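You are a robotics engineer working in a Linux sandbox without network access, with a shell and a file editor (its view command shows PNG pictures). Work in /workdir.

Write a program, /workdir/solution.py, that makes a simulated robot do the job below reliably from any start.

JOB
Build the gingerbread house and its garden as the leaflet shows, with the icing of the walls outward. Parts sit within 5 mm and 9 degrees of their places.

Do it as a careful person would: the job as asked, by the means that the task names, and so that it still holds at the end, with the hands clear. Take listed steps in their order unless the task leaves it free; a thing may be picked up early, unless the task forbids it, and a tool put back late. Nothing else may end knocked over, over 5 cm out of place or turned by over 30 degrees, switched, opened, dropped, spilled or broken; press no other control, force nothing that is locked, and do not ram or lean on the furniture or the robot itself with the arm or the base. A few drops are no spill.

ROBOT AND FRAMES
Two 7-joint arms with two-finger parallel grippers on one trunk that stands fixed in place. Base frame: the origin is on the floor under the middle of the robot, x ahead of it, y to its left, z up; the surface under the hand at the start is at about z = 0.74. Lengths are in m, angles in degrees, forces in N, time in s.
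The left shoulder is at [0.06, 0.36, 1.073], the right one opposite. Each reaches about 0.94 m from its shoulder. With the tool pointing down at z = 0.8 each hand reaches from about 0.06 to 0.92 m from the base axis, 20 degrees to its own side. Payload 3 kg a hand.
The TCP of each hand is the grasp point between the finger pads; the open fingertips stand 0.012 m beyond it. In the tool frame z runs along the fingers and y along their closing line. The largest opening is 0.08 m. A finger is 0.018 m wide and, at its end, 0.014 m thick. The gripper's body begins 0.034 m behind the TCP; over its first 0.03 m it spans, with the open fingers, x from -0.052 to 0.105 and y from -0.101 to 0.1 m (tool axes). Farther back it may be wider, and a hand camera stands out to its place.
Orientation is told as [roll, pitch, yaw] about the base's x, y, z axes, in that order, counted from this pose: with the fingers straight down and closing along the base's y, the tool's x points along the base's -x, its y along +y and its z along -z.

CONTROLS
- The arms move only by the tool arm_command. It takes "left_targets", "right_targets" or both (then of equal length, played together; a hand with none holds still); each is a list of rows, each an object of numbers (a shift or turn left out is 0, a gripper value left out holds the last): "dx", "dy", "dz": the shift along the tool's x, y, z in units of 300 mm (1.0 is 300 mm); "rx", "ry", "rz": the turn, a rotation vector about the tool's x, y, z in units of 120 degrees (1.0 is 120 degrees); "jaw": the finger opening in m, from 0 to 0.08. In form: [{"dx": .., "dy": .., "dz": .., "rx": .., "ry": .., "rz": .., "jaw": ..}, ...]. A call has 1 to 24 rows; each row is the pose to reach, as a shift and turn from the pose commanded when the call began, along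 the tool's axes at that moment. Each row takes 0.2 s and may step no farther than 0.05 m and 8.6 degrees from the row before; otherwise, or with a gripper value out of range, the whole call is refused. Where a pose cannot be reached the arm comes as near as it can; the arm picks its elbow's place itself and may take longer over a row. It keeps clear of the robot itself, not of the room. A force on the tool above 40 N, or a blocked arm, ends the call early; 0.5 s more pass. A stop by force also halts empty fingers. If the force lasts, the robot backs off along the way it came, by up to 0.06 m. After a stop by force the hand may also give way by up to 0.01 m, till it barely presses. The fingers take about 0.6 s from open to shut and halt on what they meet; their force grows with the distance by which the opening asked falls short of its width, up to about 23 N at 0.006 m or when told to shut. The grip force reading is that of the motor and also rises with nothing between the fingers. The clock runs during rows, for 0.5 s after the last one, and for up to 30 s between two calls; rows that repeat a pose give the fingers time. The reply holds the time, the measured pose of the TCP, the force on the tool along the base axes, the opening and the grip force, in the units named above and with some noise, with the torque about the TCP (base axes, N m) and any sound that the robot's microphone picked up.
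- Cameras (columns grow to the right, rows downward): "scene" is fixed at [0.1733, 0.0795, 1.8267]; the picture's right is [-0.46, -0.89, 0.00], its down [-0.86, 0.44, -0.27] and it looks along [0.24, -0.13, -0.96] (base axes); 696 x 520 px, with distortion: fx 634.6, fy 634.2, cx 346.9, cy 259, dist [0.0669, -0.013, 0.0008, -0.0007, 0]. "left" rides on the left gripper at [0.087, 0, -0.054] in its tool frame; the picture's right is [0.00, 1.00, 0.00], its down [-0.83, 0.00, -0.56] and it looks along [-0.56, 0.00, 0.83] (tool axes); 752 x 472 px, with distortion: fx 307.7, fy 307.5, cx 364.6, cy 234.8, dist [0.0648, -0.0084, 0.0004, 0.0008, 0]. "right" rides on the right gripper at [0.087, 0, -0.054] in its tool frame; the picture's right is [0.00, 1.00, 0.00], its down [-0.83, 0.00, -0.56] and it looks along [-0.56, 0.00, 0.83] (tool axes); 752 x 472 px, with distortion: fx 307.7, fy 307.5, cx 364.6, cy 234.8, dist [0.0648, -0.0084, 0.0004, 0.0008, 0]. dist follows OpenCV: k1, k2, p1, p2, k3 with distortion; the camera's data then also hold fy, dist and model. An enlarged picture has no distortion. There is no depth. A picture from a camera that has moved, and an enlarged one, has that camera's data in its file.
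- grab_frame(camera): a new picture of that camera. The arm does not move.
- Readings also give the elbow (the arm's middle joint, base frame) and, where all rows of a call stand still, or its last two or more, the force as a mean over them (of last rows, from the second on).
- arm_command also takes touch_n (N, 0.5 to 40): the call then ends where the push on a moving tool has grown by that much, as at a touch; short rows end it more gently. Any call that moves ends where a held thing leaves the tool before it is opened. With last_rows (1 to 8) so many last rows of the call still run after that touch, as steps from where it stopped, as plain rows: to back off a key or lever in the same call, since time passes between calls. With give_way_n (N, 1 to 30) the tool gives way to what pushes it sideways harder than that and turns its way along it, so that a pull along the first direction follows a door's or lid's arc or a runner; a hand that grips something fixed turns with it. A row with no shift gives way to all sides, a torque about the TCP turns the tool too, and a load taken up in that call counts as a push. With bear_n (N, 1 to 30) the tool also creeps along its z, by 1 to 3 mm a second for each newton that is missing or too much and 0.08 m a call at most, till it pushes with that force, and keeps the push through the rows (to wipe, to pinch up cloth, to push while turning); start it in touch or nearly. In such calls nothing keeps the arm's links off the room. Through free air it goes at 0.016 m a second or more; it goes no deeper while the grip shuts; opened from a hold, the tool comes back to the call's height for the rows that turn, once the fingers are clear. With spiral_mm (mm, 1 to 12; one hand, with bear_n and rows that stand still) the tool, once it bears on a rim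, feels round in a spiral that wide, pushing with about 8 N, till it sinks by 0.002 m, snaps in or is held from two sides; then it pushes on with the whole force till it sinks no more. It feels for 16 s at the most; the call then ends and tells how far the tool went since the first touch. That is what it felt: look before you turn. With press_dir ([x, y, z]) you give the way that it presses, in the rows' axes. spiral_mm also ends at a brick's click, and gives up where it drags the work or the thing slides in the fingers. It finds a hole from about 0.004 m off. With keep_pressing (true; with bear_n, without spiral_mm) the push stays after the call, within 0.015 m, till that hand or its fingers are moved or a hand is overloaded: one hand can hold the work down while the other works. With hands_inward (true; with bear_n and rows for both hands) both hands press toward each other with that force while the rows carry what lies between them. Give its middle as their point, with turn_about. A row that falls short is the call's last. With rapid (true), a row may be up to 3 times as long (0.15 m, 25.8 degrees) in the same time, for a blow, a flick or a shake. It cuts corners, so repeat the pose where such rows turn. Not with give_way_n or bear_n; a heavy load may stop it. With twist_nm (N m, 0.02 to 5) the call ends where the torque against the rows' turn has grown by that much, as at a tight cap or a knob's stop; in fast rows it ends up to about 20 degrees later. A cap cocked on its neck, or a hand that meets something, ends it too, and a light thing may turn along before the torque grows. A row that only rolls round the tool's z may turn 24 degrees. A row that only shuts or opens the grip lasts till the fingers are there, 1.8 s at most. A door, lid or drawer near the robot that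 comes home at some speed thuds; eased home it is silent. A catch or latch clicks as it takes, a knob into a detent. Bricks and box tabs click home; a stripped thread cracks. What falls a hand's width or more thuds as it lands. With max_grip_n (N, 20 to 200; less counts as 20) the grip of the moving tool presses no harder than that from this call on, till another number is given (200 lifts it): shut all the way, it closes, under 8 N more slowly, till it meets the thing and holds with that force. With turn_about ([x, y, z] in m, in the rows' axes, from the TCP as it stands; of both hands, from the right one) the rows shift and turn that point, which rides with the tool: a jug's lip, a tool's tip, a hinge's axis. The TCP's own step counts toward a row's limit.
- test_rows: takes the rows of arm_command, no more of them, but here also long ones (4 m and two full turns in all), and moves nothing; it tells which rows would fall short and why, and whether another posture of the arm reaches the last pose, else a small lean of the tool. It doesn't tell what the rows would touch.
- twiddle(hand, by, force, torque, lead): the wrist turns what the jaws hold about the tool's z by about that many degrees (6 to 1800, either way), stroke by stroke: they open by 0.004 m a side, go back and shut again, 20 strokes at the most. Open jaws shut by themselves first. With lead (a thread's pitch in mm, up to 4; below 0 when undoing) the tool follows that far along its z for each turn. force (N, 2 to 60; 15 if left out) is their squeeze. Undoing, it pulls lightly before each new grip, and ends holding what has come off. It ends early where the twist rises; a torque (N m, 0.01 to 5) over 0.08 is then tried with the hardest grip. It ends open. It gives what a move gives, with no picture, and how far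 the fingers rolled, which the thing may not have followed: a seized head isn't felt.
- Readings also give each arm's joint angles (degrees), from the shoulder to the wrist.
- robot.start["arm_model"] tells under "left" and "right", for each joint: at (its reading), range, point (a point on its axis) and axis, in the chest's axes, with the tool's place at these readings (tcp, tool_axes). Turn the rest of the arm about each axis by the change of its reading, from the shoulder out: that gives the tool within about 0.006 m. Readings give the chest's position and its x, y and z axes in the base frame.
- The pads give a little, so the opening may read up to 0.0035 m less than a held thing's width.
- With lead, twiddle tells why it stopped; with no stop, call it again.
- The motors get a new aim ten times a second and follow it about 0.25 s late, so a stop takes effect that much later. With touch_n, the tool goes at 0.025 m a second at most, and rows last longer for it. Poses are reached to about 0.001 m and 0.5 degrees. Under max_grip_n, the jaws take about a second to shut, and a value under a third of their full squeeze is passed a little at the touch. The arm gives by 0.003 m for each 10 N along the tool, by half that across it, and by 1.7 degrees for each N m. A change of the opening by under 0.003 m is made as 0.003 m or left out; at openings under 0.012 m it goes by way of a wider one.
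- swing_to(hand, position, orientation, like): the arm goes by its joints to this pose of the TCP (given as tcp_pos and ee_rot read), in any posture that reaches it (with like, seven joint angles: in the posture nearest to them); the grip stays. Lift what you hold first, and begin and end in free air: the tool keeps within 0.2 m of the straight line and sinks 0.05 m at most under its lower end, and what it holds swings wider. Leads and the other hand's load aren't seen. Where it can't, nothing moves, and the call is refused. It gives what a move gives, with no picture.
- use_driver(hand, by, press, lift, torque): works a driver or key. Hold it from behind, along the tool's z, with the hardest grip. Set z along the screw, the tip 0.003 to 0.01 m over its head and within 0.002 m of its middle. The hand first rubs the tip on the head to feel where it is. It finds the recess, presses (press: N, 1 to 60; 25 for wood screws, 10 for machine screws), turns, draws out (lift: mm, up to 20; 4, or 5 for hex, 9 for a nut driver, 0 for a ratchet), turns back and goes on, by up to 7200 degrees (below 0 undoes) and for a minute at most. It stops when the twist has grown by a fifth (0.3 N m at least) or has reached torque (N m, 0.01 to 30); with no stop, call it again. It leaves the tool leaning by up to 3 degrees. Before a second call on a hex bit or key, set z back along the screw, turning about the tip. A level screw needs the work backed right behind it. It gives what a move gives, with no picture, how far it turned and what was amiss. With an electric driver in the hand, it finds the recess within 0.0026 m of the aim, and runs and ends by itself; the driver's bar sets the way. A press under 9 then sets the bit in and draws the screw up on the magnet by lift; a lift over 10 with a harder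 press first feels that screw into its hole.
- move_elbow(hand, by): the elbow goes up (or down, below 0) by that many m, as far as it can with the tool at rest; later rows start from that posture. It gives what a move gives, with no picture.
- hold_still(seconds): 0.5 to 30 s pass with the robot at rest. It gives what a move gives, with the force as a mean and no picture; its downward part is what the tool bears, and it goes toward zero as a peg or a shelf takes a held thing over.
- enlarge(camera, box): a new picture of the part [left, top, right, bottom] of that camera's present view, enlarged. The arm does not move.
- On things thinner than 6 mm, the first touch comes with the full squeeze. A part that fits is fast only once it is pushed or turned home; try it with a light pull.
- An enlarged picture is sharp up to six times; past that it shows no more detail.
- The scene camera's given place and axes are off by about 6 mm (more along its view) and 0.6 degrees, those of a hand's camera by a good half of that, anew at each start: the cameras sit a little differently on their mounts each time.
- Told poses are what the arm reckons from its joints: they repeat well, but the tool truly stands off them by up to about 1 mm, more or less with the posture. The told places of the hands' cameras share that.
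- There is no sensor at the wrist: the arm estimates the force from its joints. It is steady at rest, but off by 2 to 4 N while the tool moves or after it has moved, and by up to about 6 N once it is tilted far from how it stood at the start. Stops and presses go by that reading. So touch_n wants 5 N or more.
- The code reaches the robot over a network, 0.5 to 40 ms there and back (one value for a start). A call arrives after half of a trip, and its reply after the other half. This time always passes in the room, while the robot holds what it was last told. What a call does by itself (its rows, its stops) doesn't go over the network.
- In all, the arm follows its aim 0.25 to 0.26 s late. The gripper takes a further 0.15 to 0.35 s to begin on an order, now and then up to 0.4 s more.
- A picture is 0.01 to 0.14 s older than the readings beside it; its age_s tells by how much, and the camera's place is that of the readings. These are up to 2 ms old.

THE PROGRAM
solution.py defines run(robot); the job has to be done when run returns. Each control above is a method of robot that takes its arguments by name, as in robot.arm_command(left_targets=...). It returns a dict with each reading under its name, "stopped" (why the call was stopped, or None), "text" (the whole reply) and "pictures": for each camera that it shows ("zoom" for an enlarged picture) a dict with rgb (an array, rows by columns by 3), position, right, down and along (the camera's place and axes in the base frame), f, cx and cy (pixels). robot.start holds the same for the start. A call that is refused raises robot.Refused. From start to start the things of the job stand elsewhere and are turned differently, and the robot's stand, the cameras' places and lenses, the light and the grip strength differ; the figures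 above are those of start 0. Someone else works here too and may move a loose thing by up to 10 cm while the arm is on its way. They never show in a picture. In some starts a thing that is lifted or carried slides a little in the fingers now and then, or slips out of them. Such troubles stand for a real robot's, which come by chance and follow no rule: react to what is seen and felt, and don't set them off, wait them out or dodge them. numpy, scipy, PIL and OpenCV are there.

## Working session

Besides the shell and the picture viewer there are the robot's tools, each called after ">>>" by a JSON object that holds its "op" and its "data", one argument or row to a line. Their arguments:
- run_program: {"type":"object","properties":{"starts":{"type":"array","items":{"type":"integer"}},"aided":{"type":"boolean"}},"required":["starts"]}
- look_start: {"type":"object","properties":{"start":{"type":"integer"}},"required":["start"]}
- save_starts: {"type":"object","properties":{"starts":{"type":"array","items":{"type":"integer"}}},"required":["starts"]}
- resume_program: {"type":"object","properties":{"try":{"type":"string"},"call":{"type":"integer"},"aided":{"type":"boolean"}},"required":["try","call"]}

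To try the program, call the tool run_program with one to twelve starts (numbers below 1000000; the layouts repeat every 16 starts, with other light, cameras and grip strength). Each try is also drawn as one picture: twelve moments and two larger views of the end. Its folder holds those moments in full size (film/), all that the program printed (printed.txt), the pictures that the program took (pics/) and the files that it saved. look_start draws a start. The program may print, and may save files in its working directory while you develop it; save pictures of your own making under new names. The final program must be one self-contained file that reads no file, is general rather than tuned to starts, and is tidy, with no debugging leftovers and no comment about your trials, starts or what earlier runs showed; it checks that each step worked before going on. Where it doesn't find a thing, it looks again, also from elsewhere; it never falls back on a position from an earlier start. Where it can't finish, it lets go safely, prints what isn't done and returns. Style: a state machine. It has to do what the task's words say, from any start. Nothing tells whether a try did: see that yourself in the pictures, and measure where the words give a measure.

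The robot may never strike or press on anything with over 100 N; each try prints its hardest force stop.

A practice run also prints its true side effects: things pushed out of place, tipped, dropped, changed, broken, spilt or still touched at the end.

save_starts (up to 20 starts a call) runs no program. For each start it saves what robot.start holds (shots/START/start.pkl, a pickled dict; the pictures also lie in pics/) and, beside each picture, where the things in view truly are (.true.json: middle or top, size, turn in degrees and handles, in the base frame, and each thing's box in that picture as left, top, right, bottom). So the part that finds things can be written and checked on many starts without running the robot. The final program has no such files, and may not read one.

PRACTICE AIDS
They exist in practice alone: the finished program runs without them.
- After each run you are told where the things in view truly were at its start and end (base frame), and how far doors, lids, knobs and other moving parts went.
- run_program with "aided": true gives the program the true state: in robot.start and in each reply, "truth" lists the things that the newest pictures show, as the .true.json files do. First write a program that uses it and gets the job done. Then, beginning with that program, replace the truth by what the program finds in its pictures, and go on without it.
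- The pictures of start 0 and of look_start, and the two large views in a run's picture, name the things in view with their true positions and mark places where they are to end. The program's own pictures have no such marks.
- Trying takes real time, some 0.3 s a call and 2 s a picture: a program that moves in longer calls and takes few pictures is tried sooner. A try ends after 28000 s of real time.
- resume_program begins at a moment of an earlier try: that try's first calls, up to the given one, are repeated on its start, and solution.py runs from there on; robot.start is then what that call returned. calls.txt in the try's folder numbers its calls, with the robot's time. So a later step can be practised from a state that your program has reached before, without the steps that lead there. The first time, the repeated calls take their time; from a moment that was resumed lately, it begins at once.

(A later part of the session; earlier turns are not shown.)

>>> {"op": "run_program", "data": {
  "starts": [22,26,19,25],
  "aided": true
}}

```text
start 22: the program ran to its end; ended at 1773 s after 1167 calls; force stops 0; side effects: none; picture: runs/023_start22/film.png
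truly, at the start (base frame, m): iced house base middle [0.584, -0.016, 0.75], turned -91.0 degrees; back gable middle [0.654, 0.319, 0.798], turned -88.0 degrees; front gable middle [0.602, 0.233, 0.798], turned -88.0 degrees; side wall middle [0.544, 0.326, 0.781], turned -88.0 degrees; side wall middle [0.548, 0.22, 0.781], turned -88.0 degrees; lower tree half middle [0.489, 0.324, 0.783], turned -88.0 degrees; gingerbread fence middle [0.434, 0.322, 0.767], turned -88.0 degrees; lower tree half middle [0.493, 0.218, 0.783], turned -88.0 degrees; gingerbread fence middle [0.438, 0.216, 0.767], turned -88.0 degrees; upper tree half middle [0.658, 0.207, 0.782], turned -88.0 degrees; roof panel middle [0.615, -0.272, 0.769], turned -89.0 degrees; candy cane middle [0.477, -0.259, 0.782], turned -89.0 degrees; upper tree half middle [0.599, 0.345, 0.782], turned -88.0 degrees; roof panel middle [0.663, -0.387, 0.769], turned 150.0 degrees; candy cane middle [0.479, -0.395, 0.782], turned -89.0 degrees; sugar stick middle [0.526, -0.325, 0.765], turned -89.0 degrees
truly, at the end (base frame, m): iced house base middle [0.584, -0.017, 0.75], turned -91.0 degrees; back gable middle [0.66, -0.018, 0.8], turned 89.0 degrees; front gable middle [0.568, -0.016, 0.8], turned -91.0 degrees; side wall middle [0.614, 0.025, 0.783], turned 179.0 degrees; side wall middle [0.613, -0.059, 0.783], turned -1.0 degrees; lower tree half middle [0.629, 0.091, 0.785], turned 89.0 degrees; gingerbread fence middle [0.495, 0.083, 0.769], turned -91.0 degrees; lower tree half middle [0.625, -0.125, 0.785], turned -91.0 degrees; gingerbread fence middle [0.492, -0.112, 0.769], turned -91.0 degrees; upper tree half middle [0.625, -0.124, 0.798], turned 179.0 degrees; roof panel middle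 [0.613, 0.02, 0.844], turned -91.0 degrees; candy cane middle [0.533, 0.06, 0.784], turned 89.0 degrees; upper tree half middle [0.629, 0.09, 0.798], turned -1.0 degrees; roof panel middle [0.613, -0.054, 0.844], turned -91.0 degrees; candy cane middle [0.531, -0.091, 0.784], turned -91.0 degrees; sugar stick middle [0.616, -0.017, 0.861], turned 179.0 degrees
solution.py:1577: UserWarning: Gimbal lock detected. Setting third angle to zero since it is not possible to uniquely determine all angles.
  state = getattr(self, state.name.lower())()
lollipop, seat: the part stopped 11 mm and 2 degrees off its place
lollipop, seat: the part stopped 11 mm and 0 degrees off its place
lollipop, seat: the part stopped 11 mm and 3 degrees off its place
lollipop, seat: the part stopped 11 mm and 1 degrees off its place
lollipop, verify: the part sits 6 mm and 3 degrees off its place
lollipop, seat: the part stopped 11 mm and 0 degrees off its place
lollipop, seat: the part stopped 11 mm and 0 degrees off its place
lollipop, seat: the part stopped 11 mm and 0 degrees off its place
lollipop, seat: the part stopped 11 mm and 0 degrees off its place
lollipop, seat: the part stopped 11 mm and 0 degrees off its place
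lollipop, seat: the part stopped 11 mm and 0 degrees off its place
lollipop, seat: the part stopped 11 mm and 0 degrees off its place
candy cane, seat: the part stopped 13 mm and 1 degrees off its place
candy cane, seat: the part stopped 11 mm and 1 degrees off its place

start 26: the program ran to its end; ended at 2265 s after 1466 calls; force stops 0; side effects: none; picture: runs/023_start26/film.png
truly, at the start (base frame, m): iced house base middle [0.515, 0.03, 0.75], turned -90.0 degrees; back gable middle [0.605, 0.367, 0.798], turned -90.0 degrees; front gable middle [0.55, 0.283, 0.798], turned -90.0 degrees; side wall middle [0.495, 0.378, 0.781], turned -90.0 degrees; side wall middle [0.495, 0.272, 0.781], turned -90.0 degrees; lower tree half middle [0.44, 0.378, 0.783], turned -90.0 degrees; gingerbread fence middle [0.385, 0.378, 0.767], turned -90.0 degrees; lower tree half middle [0.44, 0.272, 0.783], turned -90.0 degrees; gingerbread fence middle [0.385, 0.272, 0.767], turned -90.0 degrees; upper tree half middle [0.605, 0.255, 0.782], turned -90.0 degrees; roof panel middle [0.567, -0.213, 0.769], turned -90.0 degrees; candy cane middle [0.429, -0.199, 0.782], turned -90.0 degrees; upper tree half middle [0.55, 0.395, 0.782], turned -90.0 degrees; roof panel middle [0.585, -0.322, 0.769], turned -123.0 degrees; candy cane middle [0.429, -0.335, 0.782], turned -90.0 degrees; sugar stick middle [0.477, -0.265, 0.765], turned -90.0 degrees
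truly, at the end (base frame, m): iced house base middle [0.515, 0.03, 0.75], turned -90.0 degrees; back gable middle [0.605, 0.368, 0.798], turned -90.0 degrees; front gable middle [0.494, 0.031, 0.8], turned -90.0 degrees; side wall middle [0.545, 0.072, 0.783], turned 180.0 degrees; side wall middle [0.544, -0.012, 0.783], turned 0.0 degrees; lower tree half middle [0.44, 0.378, 0.783], turned -90.0 degrees; gingerbread fence middle [0.385, 0.378, 0.767], turned -90.0 degrees; lower tree half middle [0.44, 0.272, 0.783], turned -90.0 degrees; gingerbread fence middle [0.385, 0.272, 0.767], turned -90.0 degrees; upper tree half middle [0.605, 0.256, 0.782], turned -90.0 degrees; roof panel middle [0.649, -0.063, 0.765], turned -124.0 degrees; candy cane middle [0.429, -0.199, 0.782], turned -90.0 degrees; upper tree half middle [0.55, 0.395, 0.782], turned -90.0 degrees; roof panel middle [0.564, -0.089, 0.771], turned 37.0 degrees; candy cane middle [0.429, -0.335, 0.782], turned -90.0 degrees; sugar stick middle [0.548, 0.03, 0.795], turned 179.0 degrees
n: the part was held up over its resting place
back gable, set_down: the part was held up over its resting place
roof panel, verify: the part sits 8 mm and 5 degrees off its place
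roof panel, verify: the part sits 4 mm and 9 degrees off its place
roof panel, verify: the part sits 5 mm and 11 degrees off its place
roof panel, pick: the left hand was held up
roof panel, verify: the part sits 10 mm and 6 degrees off its place
roof panel, verify: the part sits 8 mm and 17 degrees off its place
roof panel, verify: the part sits 9 mm and 5 degrees off its place
roof panel, search: not found
roof panel, verify: the part sits 4 mm and 3 degrees off its place
roof panel, verify: the part sits 5 mm and 12 degrees off its place
roof panel, search: not found
roof panel, verify: the part sits 7 mm and 7 degrees off its place
roof panel, verify: the part sits 5 mm and 9 degrees off its place
roof panel, verify: the part sits 7 mm and 4 degrees off its place
roof panel, search: not found
roof panel, verify: the part sits 4 mm and 5 degrees off its place
roof panel, verify: the part sits 6 mm and 12 degrees off its place
roof panel, search: not found
roof panel, search: not found
roof panel, verify: the part sits 8 mm and 8 degrees off its place
solution.py:1577: UserWarning: Gimbal lock detected. Setting third angle to zero since it is not possible to uniquely determine all angles.
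  state = getattr(self, state.name.lower())()
sugar stick, verify: the part sits 3 mm and 2 degrees off its place
sugar stick, verify: the part sits 7 mm and 5 degrees off its place
sugar stick, verify: the part sits 7 mm and 8 degrees off its place
sugar stick, verify: the part sits 7 mm and 7 degrees off its place
sugar stick, search: not found
sugar stick, search: not found
sugar stick, search: not found
sugar stick, search: not found
sugar stick, verify: the part sits 6 mm and 8 degrees off its place
sugar stick, verify: the part sits 5 mm and 1 degrees off its place
Traceback (most recent call last):
  File "solution.py", line 1970, in run
    try: Job(robot).run()
         ~~~~~~~~~~~~~~^^
  File "solution.py", line 1577, in run
    state = getattr(self, state.name.lower())()
  File "solution.py", line 1947, in w
    try: r=m(self)
           ~^^^^^^
  File "solution.py", line 1649, in plan
    goal = strategy.goal(next(step for step in self.steps_left() if step.kind is part.kind))
                         ~~~~^^^^^^^^^^^^^^^^^^^^^^^^^^^^^^^^^^^^^^^^^^^^^^^^^^^^^^^^^^^^^^
StopIteration

start 19: the program ran to its end; ended at 1466 s after 939 calls; force stops 0; side effects: none; picture: runs/023_start19/film.png
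truly, at the start (base frame, m): iced house base middle [0.483, -0.002, 0.75], turned -90.0 degrees; back gable middle [0.555, 0.317, 0.798], turned -90.0 degrees; front gable middle [0.5, 0.233, 0.798], turned -90.0 degrees; side wall middle [0.445, 0.328, 0.781], turned -90.0 degrees; side wall middle [0.445, 0.222, 0.781], turned -90.0 degrees; lower tree half middle [0.39, 0.328, 0.783], turned -90.0 degrees; gingerbread fence middle [0.335, 0.328, 0.767], turned -90.0 degrees; lower tree half middle [0.39, 0.222, 0.783], turned -90.0 degrees; gingerbread fence middle [0.335, 0.222, 0.767], turned -90.0 degrees; upper tree half middle [0.555, 0.205, 0.782], turned -90.0 degrees; roof panel middle [0.529, -0.273, 0.769], turned -92.0 degrees; candy cane middle [0.392, -0.255, 0.782], turned -92.0 degrees; upper tree half middle [0.5, 0.345, 0.782], turned -90.0 degrees; roof panel middle [0.565, -0.396, 0.769], turned -95.0 degrees; candy cane middle [0.388, -0.39, 0.782], turned -91.0 degrees; sugar stick middle [0.438, -0.322, 0.765], turned -92.0 degrees
truly, at the end (base frame, m): iced house base middle [0.483, -0.002, 0.75], turned -90.0 degrees; back gable middle [0.559, -0.002, 0.8], turned 90.0 degrees; front gable middle [0.467, -0.002, 0.8], turned -90.0 degrees; side wall middle [0.513, 0.04, 0.783], turned -180.0 degrees; lower tree half middle [0.526, 0.106, 0.785], turned 91.0 degrees; gingerbread fence middle [0.335, 0.328, 0.767], turned -90.0 degrees; lower tree half middle [0.528, -0.11, 0.785], turned -92.0 degrees; gingerbread fence middle [0.335, 0.222, 0.767], turned -90.0 degrees; upper tree half middle [0.529, -0.111, 0.798], turned -179.0 degrees; roof panel middle [0.512, -0.039, 0.844], turned -90.0 degrees; candy cane middle [0.392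, -0.254, 0.782], turned -92.0 degrees; upper tree half middle [0.526, 0.105, 0.798], turned -179.0 degrees; roof panel middle [0.512, 0.035, 0.844], turned -90.0 degrees; candy cane middle [0.43, 0.073, 0.784], turned 91.0 degrees; sugar stick middle [0.513, -0.002, 0.861], turned -180.0 degrees; red gumdrop middle [0.431, 0.018, 0.764], turned -170.0 degrees
5 mm and 1 degrees off its place
side wall, seat: the part stopped 6 mm and 3 degrees off its place
side wall, seat: the part stopped 6 mm and 2 degrees off its place
roof panel, verify: the part sits 4 mm and 7 degrees off its place
solution.py:1577: UserWarning: Gimbal lock detected. Setting third angle to zero since it is not possible to uniquely determine all angles.
  state = getattr(self, state.name.lower())()
candy cane, carry: no free way for the right arm
candy cane, carry: no free way for the right arm
candy cane, carry: no free way for the right arm
candy cane, carry: no free way for the right arm
candy cane, carry: no free way for the right arm
candy cane, carry: no free way for the right arm
candy cane, carry: no free way for the right arm
candy cane, carry: no free way for the right arm
candy cane, carry: no free way for the right arm
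candy cane, carry: no free way for the right arm
candy cane, set_down: the part was held up over its resting place
candy cane, set_down: the part was held up over its resting place
candy cane, set_down: the part was held up over its resting place
red gumdrop, study: no free way for the right arm
green gumdrop, carry: swing_to was refused: it found no way there; nothing moved
green gumdrop, carry: swing_to was refused: it found no way there; nothing moved
green gumdrop, carry: swing_to was refused: it found no way there; nothing moved
green gumdrop, carry: swing_to was refused: it found no way there; nothing moved
green gumdrop, carry: swing_to was refused: it found no way there; nothing moved
green gumdrop, carry: swing_to was refused: it found no way there; nothing moved
green gumdrop, carry: swing_to was refused: it found no way there; nothing moved
green gumdrop, carry: swing_to was refused: it found no way there; nothing moved
green gumdrop, carry: swing_to was refused: it found no way there; nothing moved
green gumdrop, carry: swing_to was refused: it found no way there; nothing moved
Traceback (most recent call last):
  File "solution.py", line 1970, in run
    try: Job(robot).run()
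         ~~~~~~~~~~~~~~^^
  File "solution.py", line 1577, in run
    state = getattr(self, state.name.lower())()
  File "solution.py", line 1947, in w
    try: r=m(self)
           ~^^^^^^
  File "solution.py", line 1649, in plan
    goal = strategy.goal(next(step for step in self.steps_left() if step.kind is part.kind))
                         ~~~~^^^^^^^^^^^^^^^^^^^^^^^^^^^^^^^^^^^^^^^^^^^^^^^^^^^^^^^^^^^^^^
StopIteration

start 25: the program ran to its end; ended at 2002 s after 1260 calls; force stops 0; side effects: none; picture: runs/023_start25/film.png
truly, at the start (base frame, m): iced house base middle [0.425, -0.02, 0.75], turned 14.0 degrees; back gable middle [0.546, 0.318, 0.798], turned -89.0 degrees; front gable middle [0.493, 0.233, 0.798], turned -89.0 degrees; side wall middle [0.436, 0.327, 0.781], turned -89.0 degrees; side wall middle [0.438, 0.221, 0.781], turned -89.0 degrees; lower tree half middle [0.381, 0.325, 0.783], turned -89.0 degrees; gingerbread fence middle [0.326, 0.324, 0.767], turned -89.0 degrees; lower tree half middle [0.383, 0.219, 0.783], turned -89.0 degrees; gingerbread fence middle [0.328, 0.218, 0.767], turned -89.0 degrees; upper tree half middle [0.549, 0.206, 0.782], turned -89.0 degrees; roof panel middle [0.51, -0.274, 0.769], turned -92.0 degrees; candy cane middle [0.373, -0.255, 0.782], turned -92.0 degrees; upper tree half middle [0.49, 0.345, 0.782], turned -89.0 degrees; roof panel middle [0.527, -0.395, 0.769], turned 14.0 degrees; sugar stick middle [0.419, -0.323, 0.765], turned -92.0 degrees; red gumdrop middle [0.32, -0.299, 0.768], turned 117.0 degrees
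truly, at the end (base frame, m): iced house base middle [0.417, -0.026, 0.75], turned 12.0 degrees; back gable middle [0.4, 0.054, 0.8], turned -168.0 degrees; front gable middle [0.42, -0.042, 0.8], turned 12.0 degrees; side wall middle [0.436, 0.327, 0.781], turned -89.0 degrees; side wall middle [0.438, 0.22, 0.781], turned -89.0 degrees; lower tree half middle [0.513, 0.04, 0.785], turned 12.0 degrees; gingerbread fence middle [0.531, -0.093, 0.769], turned 13.0 degrees; lower tree half middle [0.301, -0.007, 0.785], turned 12.0 degrees; gingerbread fence middle [0.34, -0.136, 0.769], turned 12.0 degrees; upper tree half middle [0.514, 0.041, 0.798], turned -78.0 degrees; roof panel middle [0.375, -0.006, 0.844], turned 12.0 degrees; candy cane middle [0.502, -0.061, 0.784], turned 12.0 degrees; upper tree half middle [0.301, -0.007, 0.798], turned -79.0 degrees; roof panel middle [0.446, 0.01, 0.844], turned 12.0 degrees; candy cane middle [0.354, -0.093, 0.784], turned -169.0 degrees; sugar stick middle [0.411, 0.002, 0.862], turned -78.0 degrees
side wall, seat: the part stopped 8 mm and 3 degrees off its place
side wall, seat: the part stopped 8 mm and 3 degrees off its place
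side wall, seat: the part stopped 5 mm and 1 degrees off its place
side wall, seat: the part stopped 8 mm and 2 degrees off its place
side wall, seat: the part stopped 7 mm and 2 degrees off its place
side wall, seat: the part stopped 6 mm and 1 degrees off its place
side wall, seat: the part stopped 8 mm and 3 degrees off its place
side wall, seat: the part stopped 8 mm and 2 degrees off its place
side wall, seat: the part stopped 10 mm and 1 degrees off its place
side wall, seat: the part stopped 11 mm and 2 degrees off its place
side wall, seat: the part stopped 8 mm and 8 degrees off its place
side wall, seat: the part stopped 14 mm and 1 degrees off its place
side wall, seat: the part stopped 10 mm and 1 degrees off its place
side wall, seat: the part stopped 11 mm and 1 degrees off its place
side wall, set_down: the part was held up over its resting place
side wall, set_down: the part was held up over its resting place
side wall, set_down: the part was held up over its resting place
side wall, set_down: the part was held up over its resting place
side wall, set_down: the part was held up over its resting place
side wall, set_down: the part was held up over its resting place
side wall, set_down: the part was held up over its resting place
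side wall, set_down: the part was held up over its resting place
side wall, set_down: the part was held up over its resting place
solution.py:1577: UserWarning: Gimbal lock detected. Setting third angle to zero since it is not possible to uniquely determine all angles.
  state = getattr(self, state.name.lower())()
candy cane, pick: the part cannot be reached
candy cane, pick: no free way for the left arm
candy cane, pick: no free way for the left arm
candy cane, pick: no free way for the left arm
candy cane, pick: no free way for the left arm
candy cane, pick: no free way for the left arm
candy cane, pick: no free way for the left arm
candy cane, pick: no free way for the left arm
```

```bash
cd /workdir; python dev/sum.py 023 -v | cut -c1-330; cat dev/kin.txt
```

```text
== 023_start19
-1@0: #37fit_=0.00
0@60: l0.7 c0.2/g7/d1.5  [-0.1 0.8 0. 0.8 -0.2 -0.7]
1@91: l0.8 c0.3/g7/d1.5 stop(SE112) stop(SE113) [SEAT: the part stopped 8 mm and 4 degrees off its place] RECOVER@117 c0.1/g7/d1.5 stop(SE126) stop(SE127) [SEAT: the part stopped 5 mm and 1 degrees off its place] RECOVER@131 c0.2/g7/d1.5  [-0.3 1.4 -0.1 0.5 0. -0.1]
2@155: l0.9 c0.5/g7/d1.5  [ 2. 0.2 -1.1 0.4 -1.1 -0.4]
3@194: l1.3 c0.4/g7/d1.5 stop(SE221) stop(SE222) [SEAT: the part stopped 6 mm and 3 degrees off its place] RECOVER@226 c0.3/g7/d1.5 stop(SE245) stop(SE246) [SEAT: the part stopped 6 mm and 2 degrees off its place] RECOVER@250 c0.3/g7/d1.5 stop(SE269)  [ 0.3 0.2 -2.1 0.4 0.1 0.1]
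4@289: r1.3 c0.9/g7/d1.0 #174fit_=0.48  [ 2.6 -0.2 1. 0.1 -0.4 -0.3]
5@326: r1.4 c1.1/g7/d1.0 #195fit_=0.47 #196fit_=0.47 #200veri=0.04 #203veri=0.03 [VERIFY: the part sits 4 mm and 7 degrees off its place] RECOVER@370 SEARCH@370 r2.3 c0.9/g7/d1.0  [ 2. -1.1 1.6 0. -0.1 -0.4]
6@421: r5.6 c1.3/g7/d2.0 #239fit_=0.42 #240fit_=0.46  [-2.4 0.2 0.9 -0.4 -0.2 0.2]
7@458: l1.4 c0.5/g7/d1.5 stop(SE481)  [ 0.9 1. 0.2 0.6 -1.9 -2.5]
8@493: l2.3 c0.9/g7/d1.5  [-0.2 0.1 0.3 0.4 0.1 -1.5]
9@527: l2.3 c1.5/g7/d17  [-0.2 1. 0.9 0.3 -0. 0.3]
10@567: l2.3 c1.5/g7/d17  [ 0. -1.5 0.5 -0.6 -0. 0.7]
11@603: l4.0 detour(lollipop) c1.1/g7/d0.8 r3.7 detour(lollipop) c0.8/g7/d0.8 r6.2 c1.8/g7/d1.5  [-0.1 -0.2 -1.7 -0. 2.2 0.7]
12@702: r6.2 c2.0/g7/d1.5  [ 2.2 -2.7 -0.1 -2.4 1.6 1.1]
13@753: r4.8 [CARRY: no free way for the right arm] RECOVER@770 [CARRY: no free way for the right arm] RECOVER@770 [CARRY: no free way for the right arm] RECOVER@770 [CARRY: no free way for the right arm] RECOVER@770 [CARRY: no free way for the right arm] RECOVER@770 [CARRY: no free way for the right arm] RECOVER@770 [CARRY: no 
14@782: [STUDY: no free way for the right arm] RECOVER@782 r6.6 c3.9/g7/d5.5 #373fit_=0.29 #374fit_=0.30 #378fit_=0.30 #379fit_=0.38  [ 1.5 1. 1.6 -0.4 -1.1 -0.7]
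15@824: r7.6 [CARRY: 850 swing_to was refused: it found no way there; nothing moved] [CARRY: swing_to was refused: it found no way there; nothing moved] RECOVER@850 [CARRY: 853 swing_to was refused: it found no way there; nothing moved] [CARRY: swing_to was refused: it found no way there; nothing moved] RECOVER@853 [CARRY: 856 s
16@885: r4.5 c1.6/g7/d3.5  [ 0.5 0.5 2.7 2.1 -2.4 0. ]
17@923:
Traceback (most recent call last):
StopIteration

END calls 939 cpu 194
== 023_start22
-1@0: #28fit_=0.44 #35fit_=0.47 #36fit_=0.42 #37fit_=0.00
0@60: l0.5 c0.2/g7/d1.5  [-1.1 0.6 0.8 0.3 0.5 0. ]
1@90: l0.8 c0.4/g7/d1.5  [ 0.4 -0.1 0.6 -0. 0.1 0. ]
2@123: l0.7 c0.5/g7/d1.5  [ 1.8 -1.4 -0.2 -1.1 -0.4 -0.3]
3@163: l1.0 c0.4/g7/d1.5  [-0.1 -0.8 -0.1 -0.9 0.2 0.2]
4@201: r1.4 c1.0/g7/d1.0  [ 2.9 1.2 1.4 0. -0.4 0. ]
5@247: r1.4 c1.0/g7/d1.0  [-1.7 0.6 0.8 0.1 -0.2 0.3]
6@286: r4.4 c1.1/g7/d2.0 #156fit_=0.47 #157fit_=0.49  [-2.4 0.1 0.1 0.1 -0.2 0.3]
7@323: l1.2 c0.8/g7/d1.5  [ 0.7 -0. 1.1 -0.2 -1.2 -0.4]
8@355: l1.3 c0.8/g7/d1.5  [0.2 0.4 0.6 0.3 0. 0.1]
9@388: l2.5 c1.4/g7/d17 #213fit_=0.39  [ 0.7 -2. -0.1 -0.4 0.4 -1.2]
10@426: l2.2 c1.5/g7/d17  [-0. 1.5 2.2 0.4 0.6 -0.9]
11@462: l8.0 c2.5/g7/d1.5 #246fit_=0.38 #247fit_=0.47 stop(SE494) stop(SE495) #251fit_=0.43 #252fit_=0.44 [SEAT: the part stopped 11 mm and 2 degrees off its place] RECOVER@499 c2.2/g7/d1.5 #256fit_=0.45 #257fit_=0.46 stop(SE508) stop(SE509) #261fit_=0.43 #262fit_=0.41 [SEAT: the part stopped 11 mm and 0 degrees off its place] R
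12@764: r6.1 c2.0/g7/d1.5 stop(SE792) stop(SE793) [SEAT: the part stopped 13 mm and 1 degrees off its place] RECOVER@797 c2.7/g7/d1.5 stop(SE806) stop(SE807) [SEAT: the part stopped 11 mm and 1 degrees off its place] RECOVER@811 c2.7/g7/d1.5 stop(SE820)  [ 2.2 -0.7 0.1 -0.5 1.1 0.2]
13@832: r3.0 c1.3/g7/d1.5  [ 0.4 2.5 0.8 1.6 3.2 -0.6]
14@872: r1.6 detour(red gumdrop) c0.4/g7/d0.8 cpu16.6 r1.3 detour(green gumdrop) c0.3/g7/d0.8 r6.5 c3.9/g7/d5.5  [0.9 1.1 1.7 0. 0.6 0.5]
15@964: r7.3 c4.7/g4/d5.5 #473fit_=0.26 #474fit_=0.16  [ 1.4 -0.4 3.2 0.6 -4.1 -3. ]
16@1011: r3.5 c1.4/g7/d3.5  [-0.4 -0.6 2.9 -3.9 3. -0.7]
17@1047: r6.1 c3.6/g7/d3.5  [ 1.3 0.2 3.2 -0.1 -7.3 0.2]
18@1098: l2.7 c1.3/g7/d1.5  [-0.4 1.1 -0.2 0.2 0.2 -0.5]
19@1130: l8.4 c5.9/g2.5/d8  [ 0.4 1.4 0.1 1.1 -1. 0.2]
-1@1164:
END calls 1167 cpu 232
== 023_start25
-1@0: #37fit_=0.00
0@61: l0.9 c0.5/g7/d1.5  [-0.4 -0.6 0.6 -0.1 0. -0. ]
1@91: l0.9 c0.4/g7/d1.5 stop(SE112)  [-0.2 1.4 -0.1 0.5 -0.2 0. ]
2@124: l1.8 c1.4/g7/d1.5 stop(SE152) stop(SE153) [SEAT: the part stopped 8 mm and 3 degrees off its place] RECOVER@157 c1.3/g7/d1.5 stop(SE176) stop(SE177) [SEAT: the part stopped 8 mm and 3 degrees off its place] RECOVER@181 c1.3/g7/d1.5 stop(SE200) stop(SE201) [SEAT: the part stopped 5 mm and 1 degrees off its place] RECOVER@2
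3@414: l1.0 c0.5/g7/d1.5 [SEAT: the part stopped 8 mm and 8 degrees off its place] RECOVER@444 c0.5/g7/d1.5 #253fit_=0.42 stop(SE463) stop(SE464) #258fit_=0.39 #259fit_=0.44 [SEAT: the part stopped 14 mm and 1 degrees off its place] RECOVER@468 c0.5/g7/d1.5 #268fit_=0.44 stop(SE487) stop(SE488) [SEAT: the part stopped 10 mm and 
4@549: r1.8 c1.3/g7/d1.0 #300fit_=0.43  [ 2.1 0.6 1.1 0.2 -0.2 -0.5]
5@586: r1.3 c0.8/g7/d1.0  [-2.5 0.3 1.3 -0.2 0.4 -0.4]
6@623: r5.4 c1.1/g7/d2.0  [-2.6 -0.2 0.8 -0.5 -0.3 0.6]
7@661: l2.3 c0.5/g7/d1.5  [-0.2 0.1 1.1 0.3 0.4 -1.3]
8@693: l3.0 c1.1/g7/d5  [ 0.7 0.9 0.9 0.4 0.2 -0.9]
9@724: l2.3 c1.0/g7/d17  [-0.3 1.5 1.4 0.7 -0.2 0.5]
10@762: l2.4 c1.3/g7/d17  [-0.3 -0.1 1. 0.1 -0.1 -1.5]
11@797: r3.7 detour(lollipop) c1.2/g7/d0.8 l6.4 c1.9/g7/d1.5  [-2.1 2.9 -1.5 -3.2 -1.8 0.2]
12@864: r9.5 c5.3/g2.5/d1.5  [-0.3 -0.2 1.1 0.5 2.3 -0.2]
13@906: r4.4 [PICK: the part cannot be reached] RECOVER@916 l2.8 [PICK: no free way for the left arm] RECOVER@927 l2.8 [PICK: no free way for the left arm] RECOVER@937 l2.9 [PICK: no free way for the left arm] RECOVER@947 l2.9 [PICK: no free way for the left arm] RECOVER@957 l2.9 [PICK: no free way for the left arm] RECOVER@967 
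14@1026: r6.2 c3.9/g7/d5.5  [-0.2 0.7 2.5 -0.2 -0.4 0.1]
15@1066: r6.6 c4.3/g4/d5.5  [ 1.8 -0.5 2.2 1. -2.6 1.5]
16@1107: r4.5 c1.3/g7/d3.5  [0.6 0.4 2.6 1. 0.7 0.7]
17@1147: r3.8 c1.6/g4/d3.5  [ 1.1 0.4 2.5 0.1 -0.5 0.1]
18@1185: r3.6 c1.2/g7/d1.5  [ 0.1 0.1 -0.7 -0.4 -0.2 -0.1]
19@1220: r8.0 c3.3/g4/d5 stop(SE1244)  [-0.6 -1.3 -0.2 -0.6 -0.7 0.3]
-1@1256:
END calls 1260 cpu 269
== 023_start26
-1@0: #37fit_=0.00
0@60: l0.6 c0.2/g7/d1.5  [ 0.4 0.8 0. 0.6 -0.3 -0.2]
1@90: l0.7 c0.3/g7/d1.5 stop(SE111) stop(SE112) [SEAT: the part stopped 7 mm and 1 degrees off its place] RECOVER@116 c0.1/g7/d1.5 stop(SE125) stop(SE126) [SEAT: the part stopped 8 mm and 0 degrees off its place] RECOVER@130 c0.1/g7/d1.5 stop(SE139) stop(SE140) [SEAT: the part stopped 7 mm and 0 degrees off its place] RECOVER@14
2@192: l0.8 c0.5/g7/d1.5  [ 0. -1.1 -0.3 -0.6 -0.2 -0.3]
3@232: l1.6 c0.3/g7/d1.5  [ 0.4 0.7 -0.2 0.3 0.2 -0.3]
4@269: r1.4 c1.0/g7/d1.0 #157veri=0.09 #160veri=0.02 [VERIFY: the part sits 8 mm and 5 degrees off its place] RECOVER@315 SEARCH@315 r1.3 c1.0/g7/d1.0 #191veri=0.09 #194veri=0.02 [VERIFY: the part sits 4 mm and 9 degrees off its place] RECOVER@371 #195refi=0.37 SEARCH@378 l1.2 c1.0/g7/d1.0 #224veri=0.02 #227veri=0.06 [VERIFY: th
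5@700: SEARCH@700 [SEARCH: not found] RECOVER@713 SEARCH@713 l2.2 c0.9/g7/d1.0 #401veri=0.11 #404veri=0.02 [VERIFY: the part sits 7 mm and 7 degrees off its place] RECOVER@774 SEARCH@774 r2.4 c0.9/g7/d1.0 #435veri=0.12 #438veri=0.02 [VERIFY: the part sits 5 mm and 9 degrees off its place] RECOVER@834 l6.2 c0.3/g7/d1.0 #454veri=0
6@1070: r3.2 c0.4/g7/d2.0 #579veri=0.04 #582veri=0.13 [VERIFY: the part sits 3 mm and 2 degrees off its place] RECOVER@1113 SEARCH@1113 r3.1 c0.5/g7/d2.0 #603fit_=0.44 #613veri=0.16 #616veri=0.07 [VERIFY: the part sits 7 mm and 5 degrees off its place] RECOVER@1177 SEARCH@1177 l3.8 c0.5/g7/d2.0 #646veri=0.14 #649veri=0.05 [VERIF
7@1459:
Traceback (most recent call last):
StopIteration

END calls 1466 cpu 318
0 0:l0.6 1:l0.9 2:l0.8 3:l1.1 4:r1.2 5:r1.5 6:[PLAN:no grip would do] [PLAN:no grip would do] [PLAN:no grip would do] 7:l1.0 8:l1.3 9:l2.3 10:l2.4 11:r1.4 12:r6.2 13:r3.7 14:r6.9 15:r7.0 16:l3.5 17:r5.1 18:l2.8 19:l6.0 [PICK:the part cannot be reached] r4.8 | moves 359 cpu 133
1 0:l0.7 1:l0.8 2:l1.1 3:l1.4 4:r1.3 5:r1.7 6:r5.1>(lolli) r4.9 7:l1.6 8:l2.3 9:l2.4 10:l2.5 11:r6.7 12:r6.5 13:r3.9 14:r7.9>(red g) r6.7 15:r6.6 16:[PLAN:no grip would do] [PLAN:no grip would do] [PLAN:no grip would do] 17:[PLAN:no grip would do] [PLAN:no grip would do] [PLAN:no grip would do] 18:l3.2 19:r7.8 | moves 431 cpu 166
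3 0:l0.6 1:l0.8 2:l1.0 3:l1.4 4:r1.3 5:r1.4 6:r4.6 7:l1.4 8:l1.9 9:l2.2 10:l2.4 11:l4.2>(lolli) r3.7>(lolli) r6.8 12:r5.3 13:r4.8 14:r6.6 15:r6.7 16:r4.6 17:l3.7 18:l2.9 19:r4.9 | moves 373 cpu 139
2 0:l0.5 1:l0.9 2:l0.8 3:l0.9 4:r1.2 5:r1.2 6:r4.0 7:r0.7 8:l0.7 9:l2.5 10:l2.3 11:r4.0>(lolli) r8.1 12:r6.3 13:r3.2 14:r6.9 15:r5.1>(red g) r1.4>(red g) r4.0>(green) r7.0 16:[PLAN:no grip would do] [PLAN:no grip would do] [PLAN:no grip would do] 17:r3.7 18:l2.8 19:l4.8 | moves 423 cpu 184
4 0:l0.7 1:l0.8 2:l1.1 3:l1.4 4:r1.4 5:r1.5 6:r4.9 7:l1.6 8:l2.3 9:l2.4 10:l2.5 11:l5.6 12:r6.1 13:r4.2 [PICK:the part cannot be reached] r5.2 [PICK:the part cannot be reached] r8.0 14:r6.8 15:r6.8 16:l5.0 17:r7.3 18:l3.5 19:l8.7 | moves 365 cpu 107
5 0:l1.0 1:r7.6>(lolli) l0.9 2:l1.2 3:l1.4 4:r1.1 5:r1.6 6:[PLAN:no grip would do] [PLAN:no grip would do] [PLAN:no grip would do] 7:l2.2 8:l2.0 9:l2.4 10:l2.3 11:r5.0>(lolli) l6.8 12:r4.5 13:r4.5 [PICK:the part cannot be reached] r4.7 [PICK:the part cannot be reached] r8.4 14:r6.6 15:r6.6 16:r5.0 17:r7.2 18:r3.3 19:l8.0 | moves 393 cpu 142
6 0:l0.5 1:l0.8 2:l0.7 3:l0.9 4:r1.4 5:r1.4 6:r4.4 7:l1.3 8:l0.7 9:l2.4 10:l2.3 11:l8.8 12:r6.2 13:r3.0 14:r8.6 15:r6.9 16:r3.5 17:r6.4 18:l2.7 19:l5.0 | moves 353 cpu 112
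8 0:l0.6 1:l0.8 2:l0.8 3:l0.4 4:r1.6 5:r2.4 6:r5.6 7:l1.0 8:l1.1 9:l2.1 10:l2.1 11:r2.7 12:r6.4 13:r2.3 14:r6.7 15:r6.7 16:r2.9 17:r3.3 18:l3.4 19:l4.1 | moves 327 cpu 113
7 0:l0.6 1:l1.1 2:l0.9 3:l1.3 4:r1.2 5:r1.4 6:r5.4>(lolli) r4.7 7:l1.5 8:l1.7 9:l2.4 10:l2.4 11:r7.2 12:r6.2 13:r5.1 [PICK:the part cannot be reached] r6.6 [PICK:the part cannot be reached] r8.4 14:r3.1>(red g) (PLAN 14s) r7.0 15:r10.8>(green) r7.2 16:[PLAN:no grip would do] [PLAN:no grip would do] [PLAN:no grip would do] 17:[PLAN:no grip would do] [PLAN:no grip would do] [PLAN:no grip would do] 18:l2.9 [CARRY:no free way for the left arm] [CARRY:no free way for the left arm] [CARRY:no free way for the left arm] 19:r3.9 | moves 439 cpu 199
10 0:l0.6 1:l0.7 2:l0.8 3:l1.0 4:r1.4 5:r1.4 6:r4.1 7:l1.1 8:l1.1 9:l2.2 10:l2.3 11:l4.0 12:r4.9 13:r3.1 14:r3.0>(red g) r6.8 15:r6.8 16:r3.8 17:r9.3>(red g) r3.8 18:l2.9 19:l5.6 | moves 372 cpu 112
9 0:l0.8 1:l0.9 2:l1.8 3:l1.5 4:r1.8 5:r1.3 6:r5.0 7:l1.4 8:l2.2 9:l2.1 10:l2.5 11:r3.9>(lolli) l7.5 12:r6.4 13:r4.3 [PICK:the part cannot be reached] r4.8 [PICK:the part cannot be reached] r7.3>(candy) r5.8>(candy) r5.8>(candy) r2.4>(red g) (PLAN 17s) r2.3>(green) (PLAN 17s) r2.3>(red g) (PLAN 15s) r1.3>(green) (PLAN 15s) r2.4>(green) r1.4>(green) (PLAN 15s) r1.2>(red g) (PLAN 17s) r1.4>(red g) (PLAN 16s) [PLAN:no grip would do] 14:r6.8 15:r6.8 16:r3.0 17:r5.3 18:l3.1 19:r5.6 | moves 552 cpu 353
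11 0:l1.1 1:l0.4 2:l0.6 3:l0.9 4:r1.3 5:r1.2 6:r3.9 7:l0.6 8:l0.9 9:l2.3 10:l2.3 11:r4.5>(lolli) r3.6>(lolli) r3.6>(lolli) r1.8>(red g) r1.2>(red g) r7.3>(candy) r4.9>(candy) r7.3>(candy) r5.0>(candy) r1.9>(red g) (PLAN 14s) r2.3>(red g) (PLAN 12s) r1.7>(green) r1.5>(green) [PLAN:no grip would do] [PLAN:no grip would do] [PLAN:no grip would do] 12:r5.0>(candy) [PLAN:no grip would do] [PLAN:no grip would do] [PLAN:no grip would do] 13:[PLAN:no grip would do] [PLAN:no grip would do] [PLAN:no grip would do] 14:r6.9 15:r8.1 16:[PLAN:no grip would do] [PLAN:no grip would do] [PLAN:no grip would do] 17:r3.6 18:l2.6 19:r4.5 | moves 594 cpu 279
```

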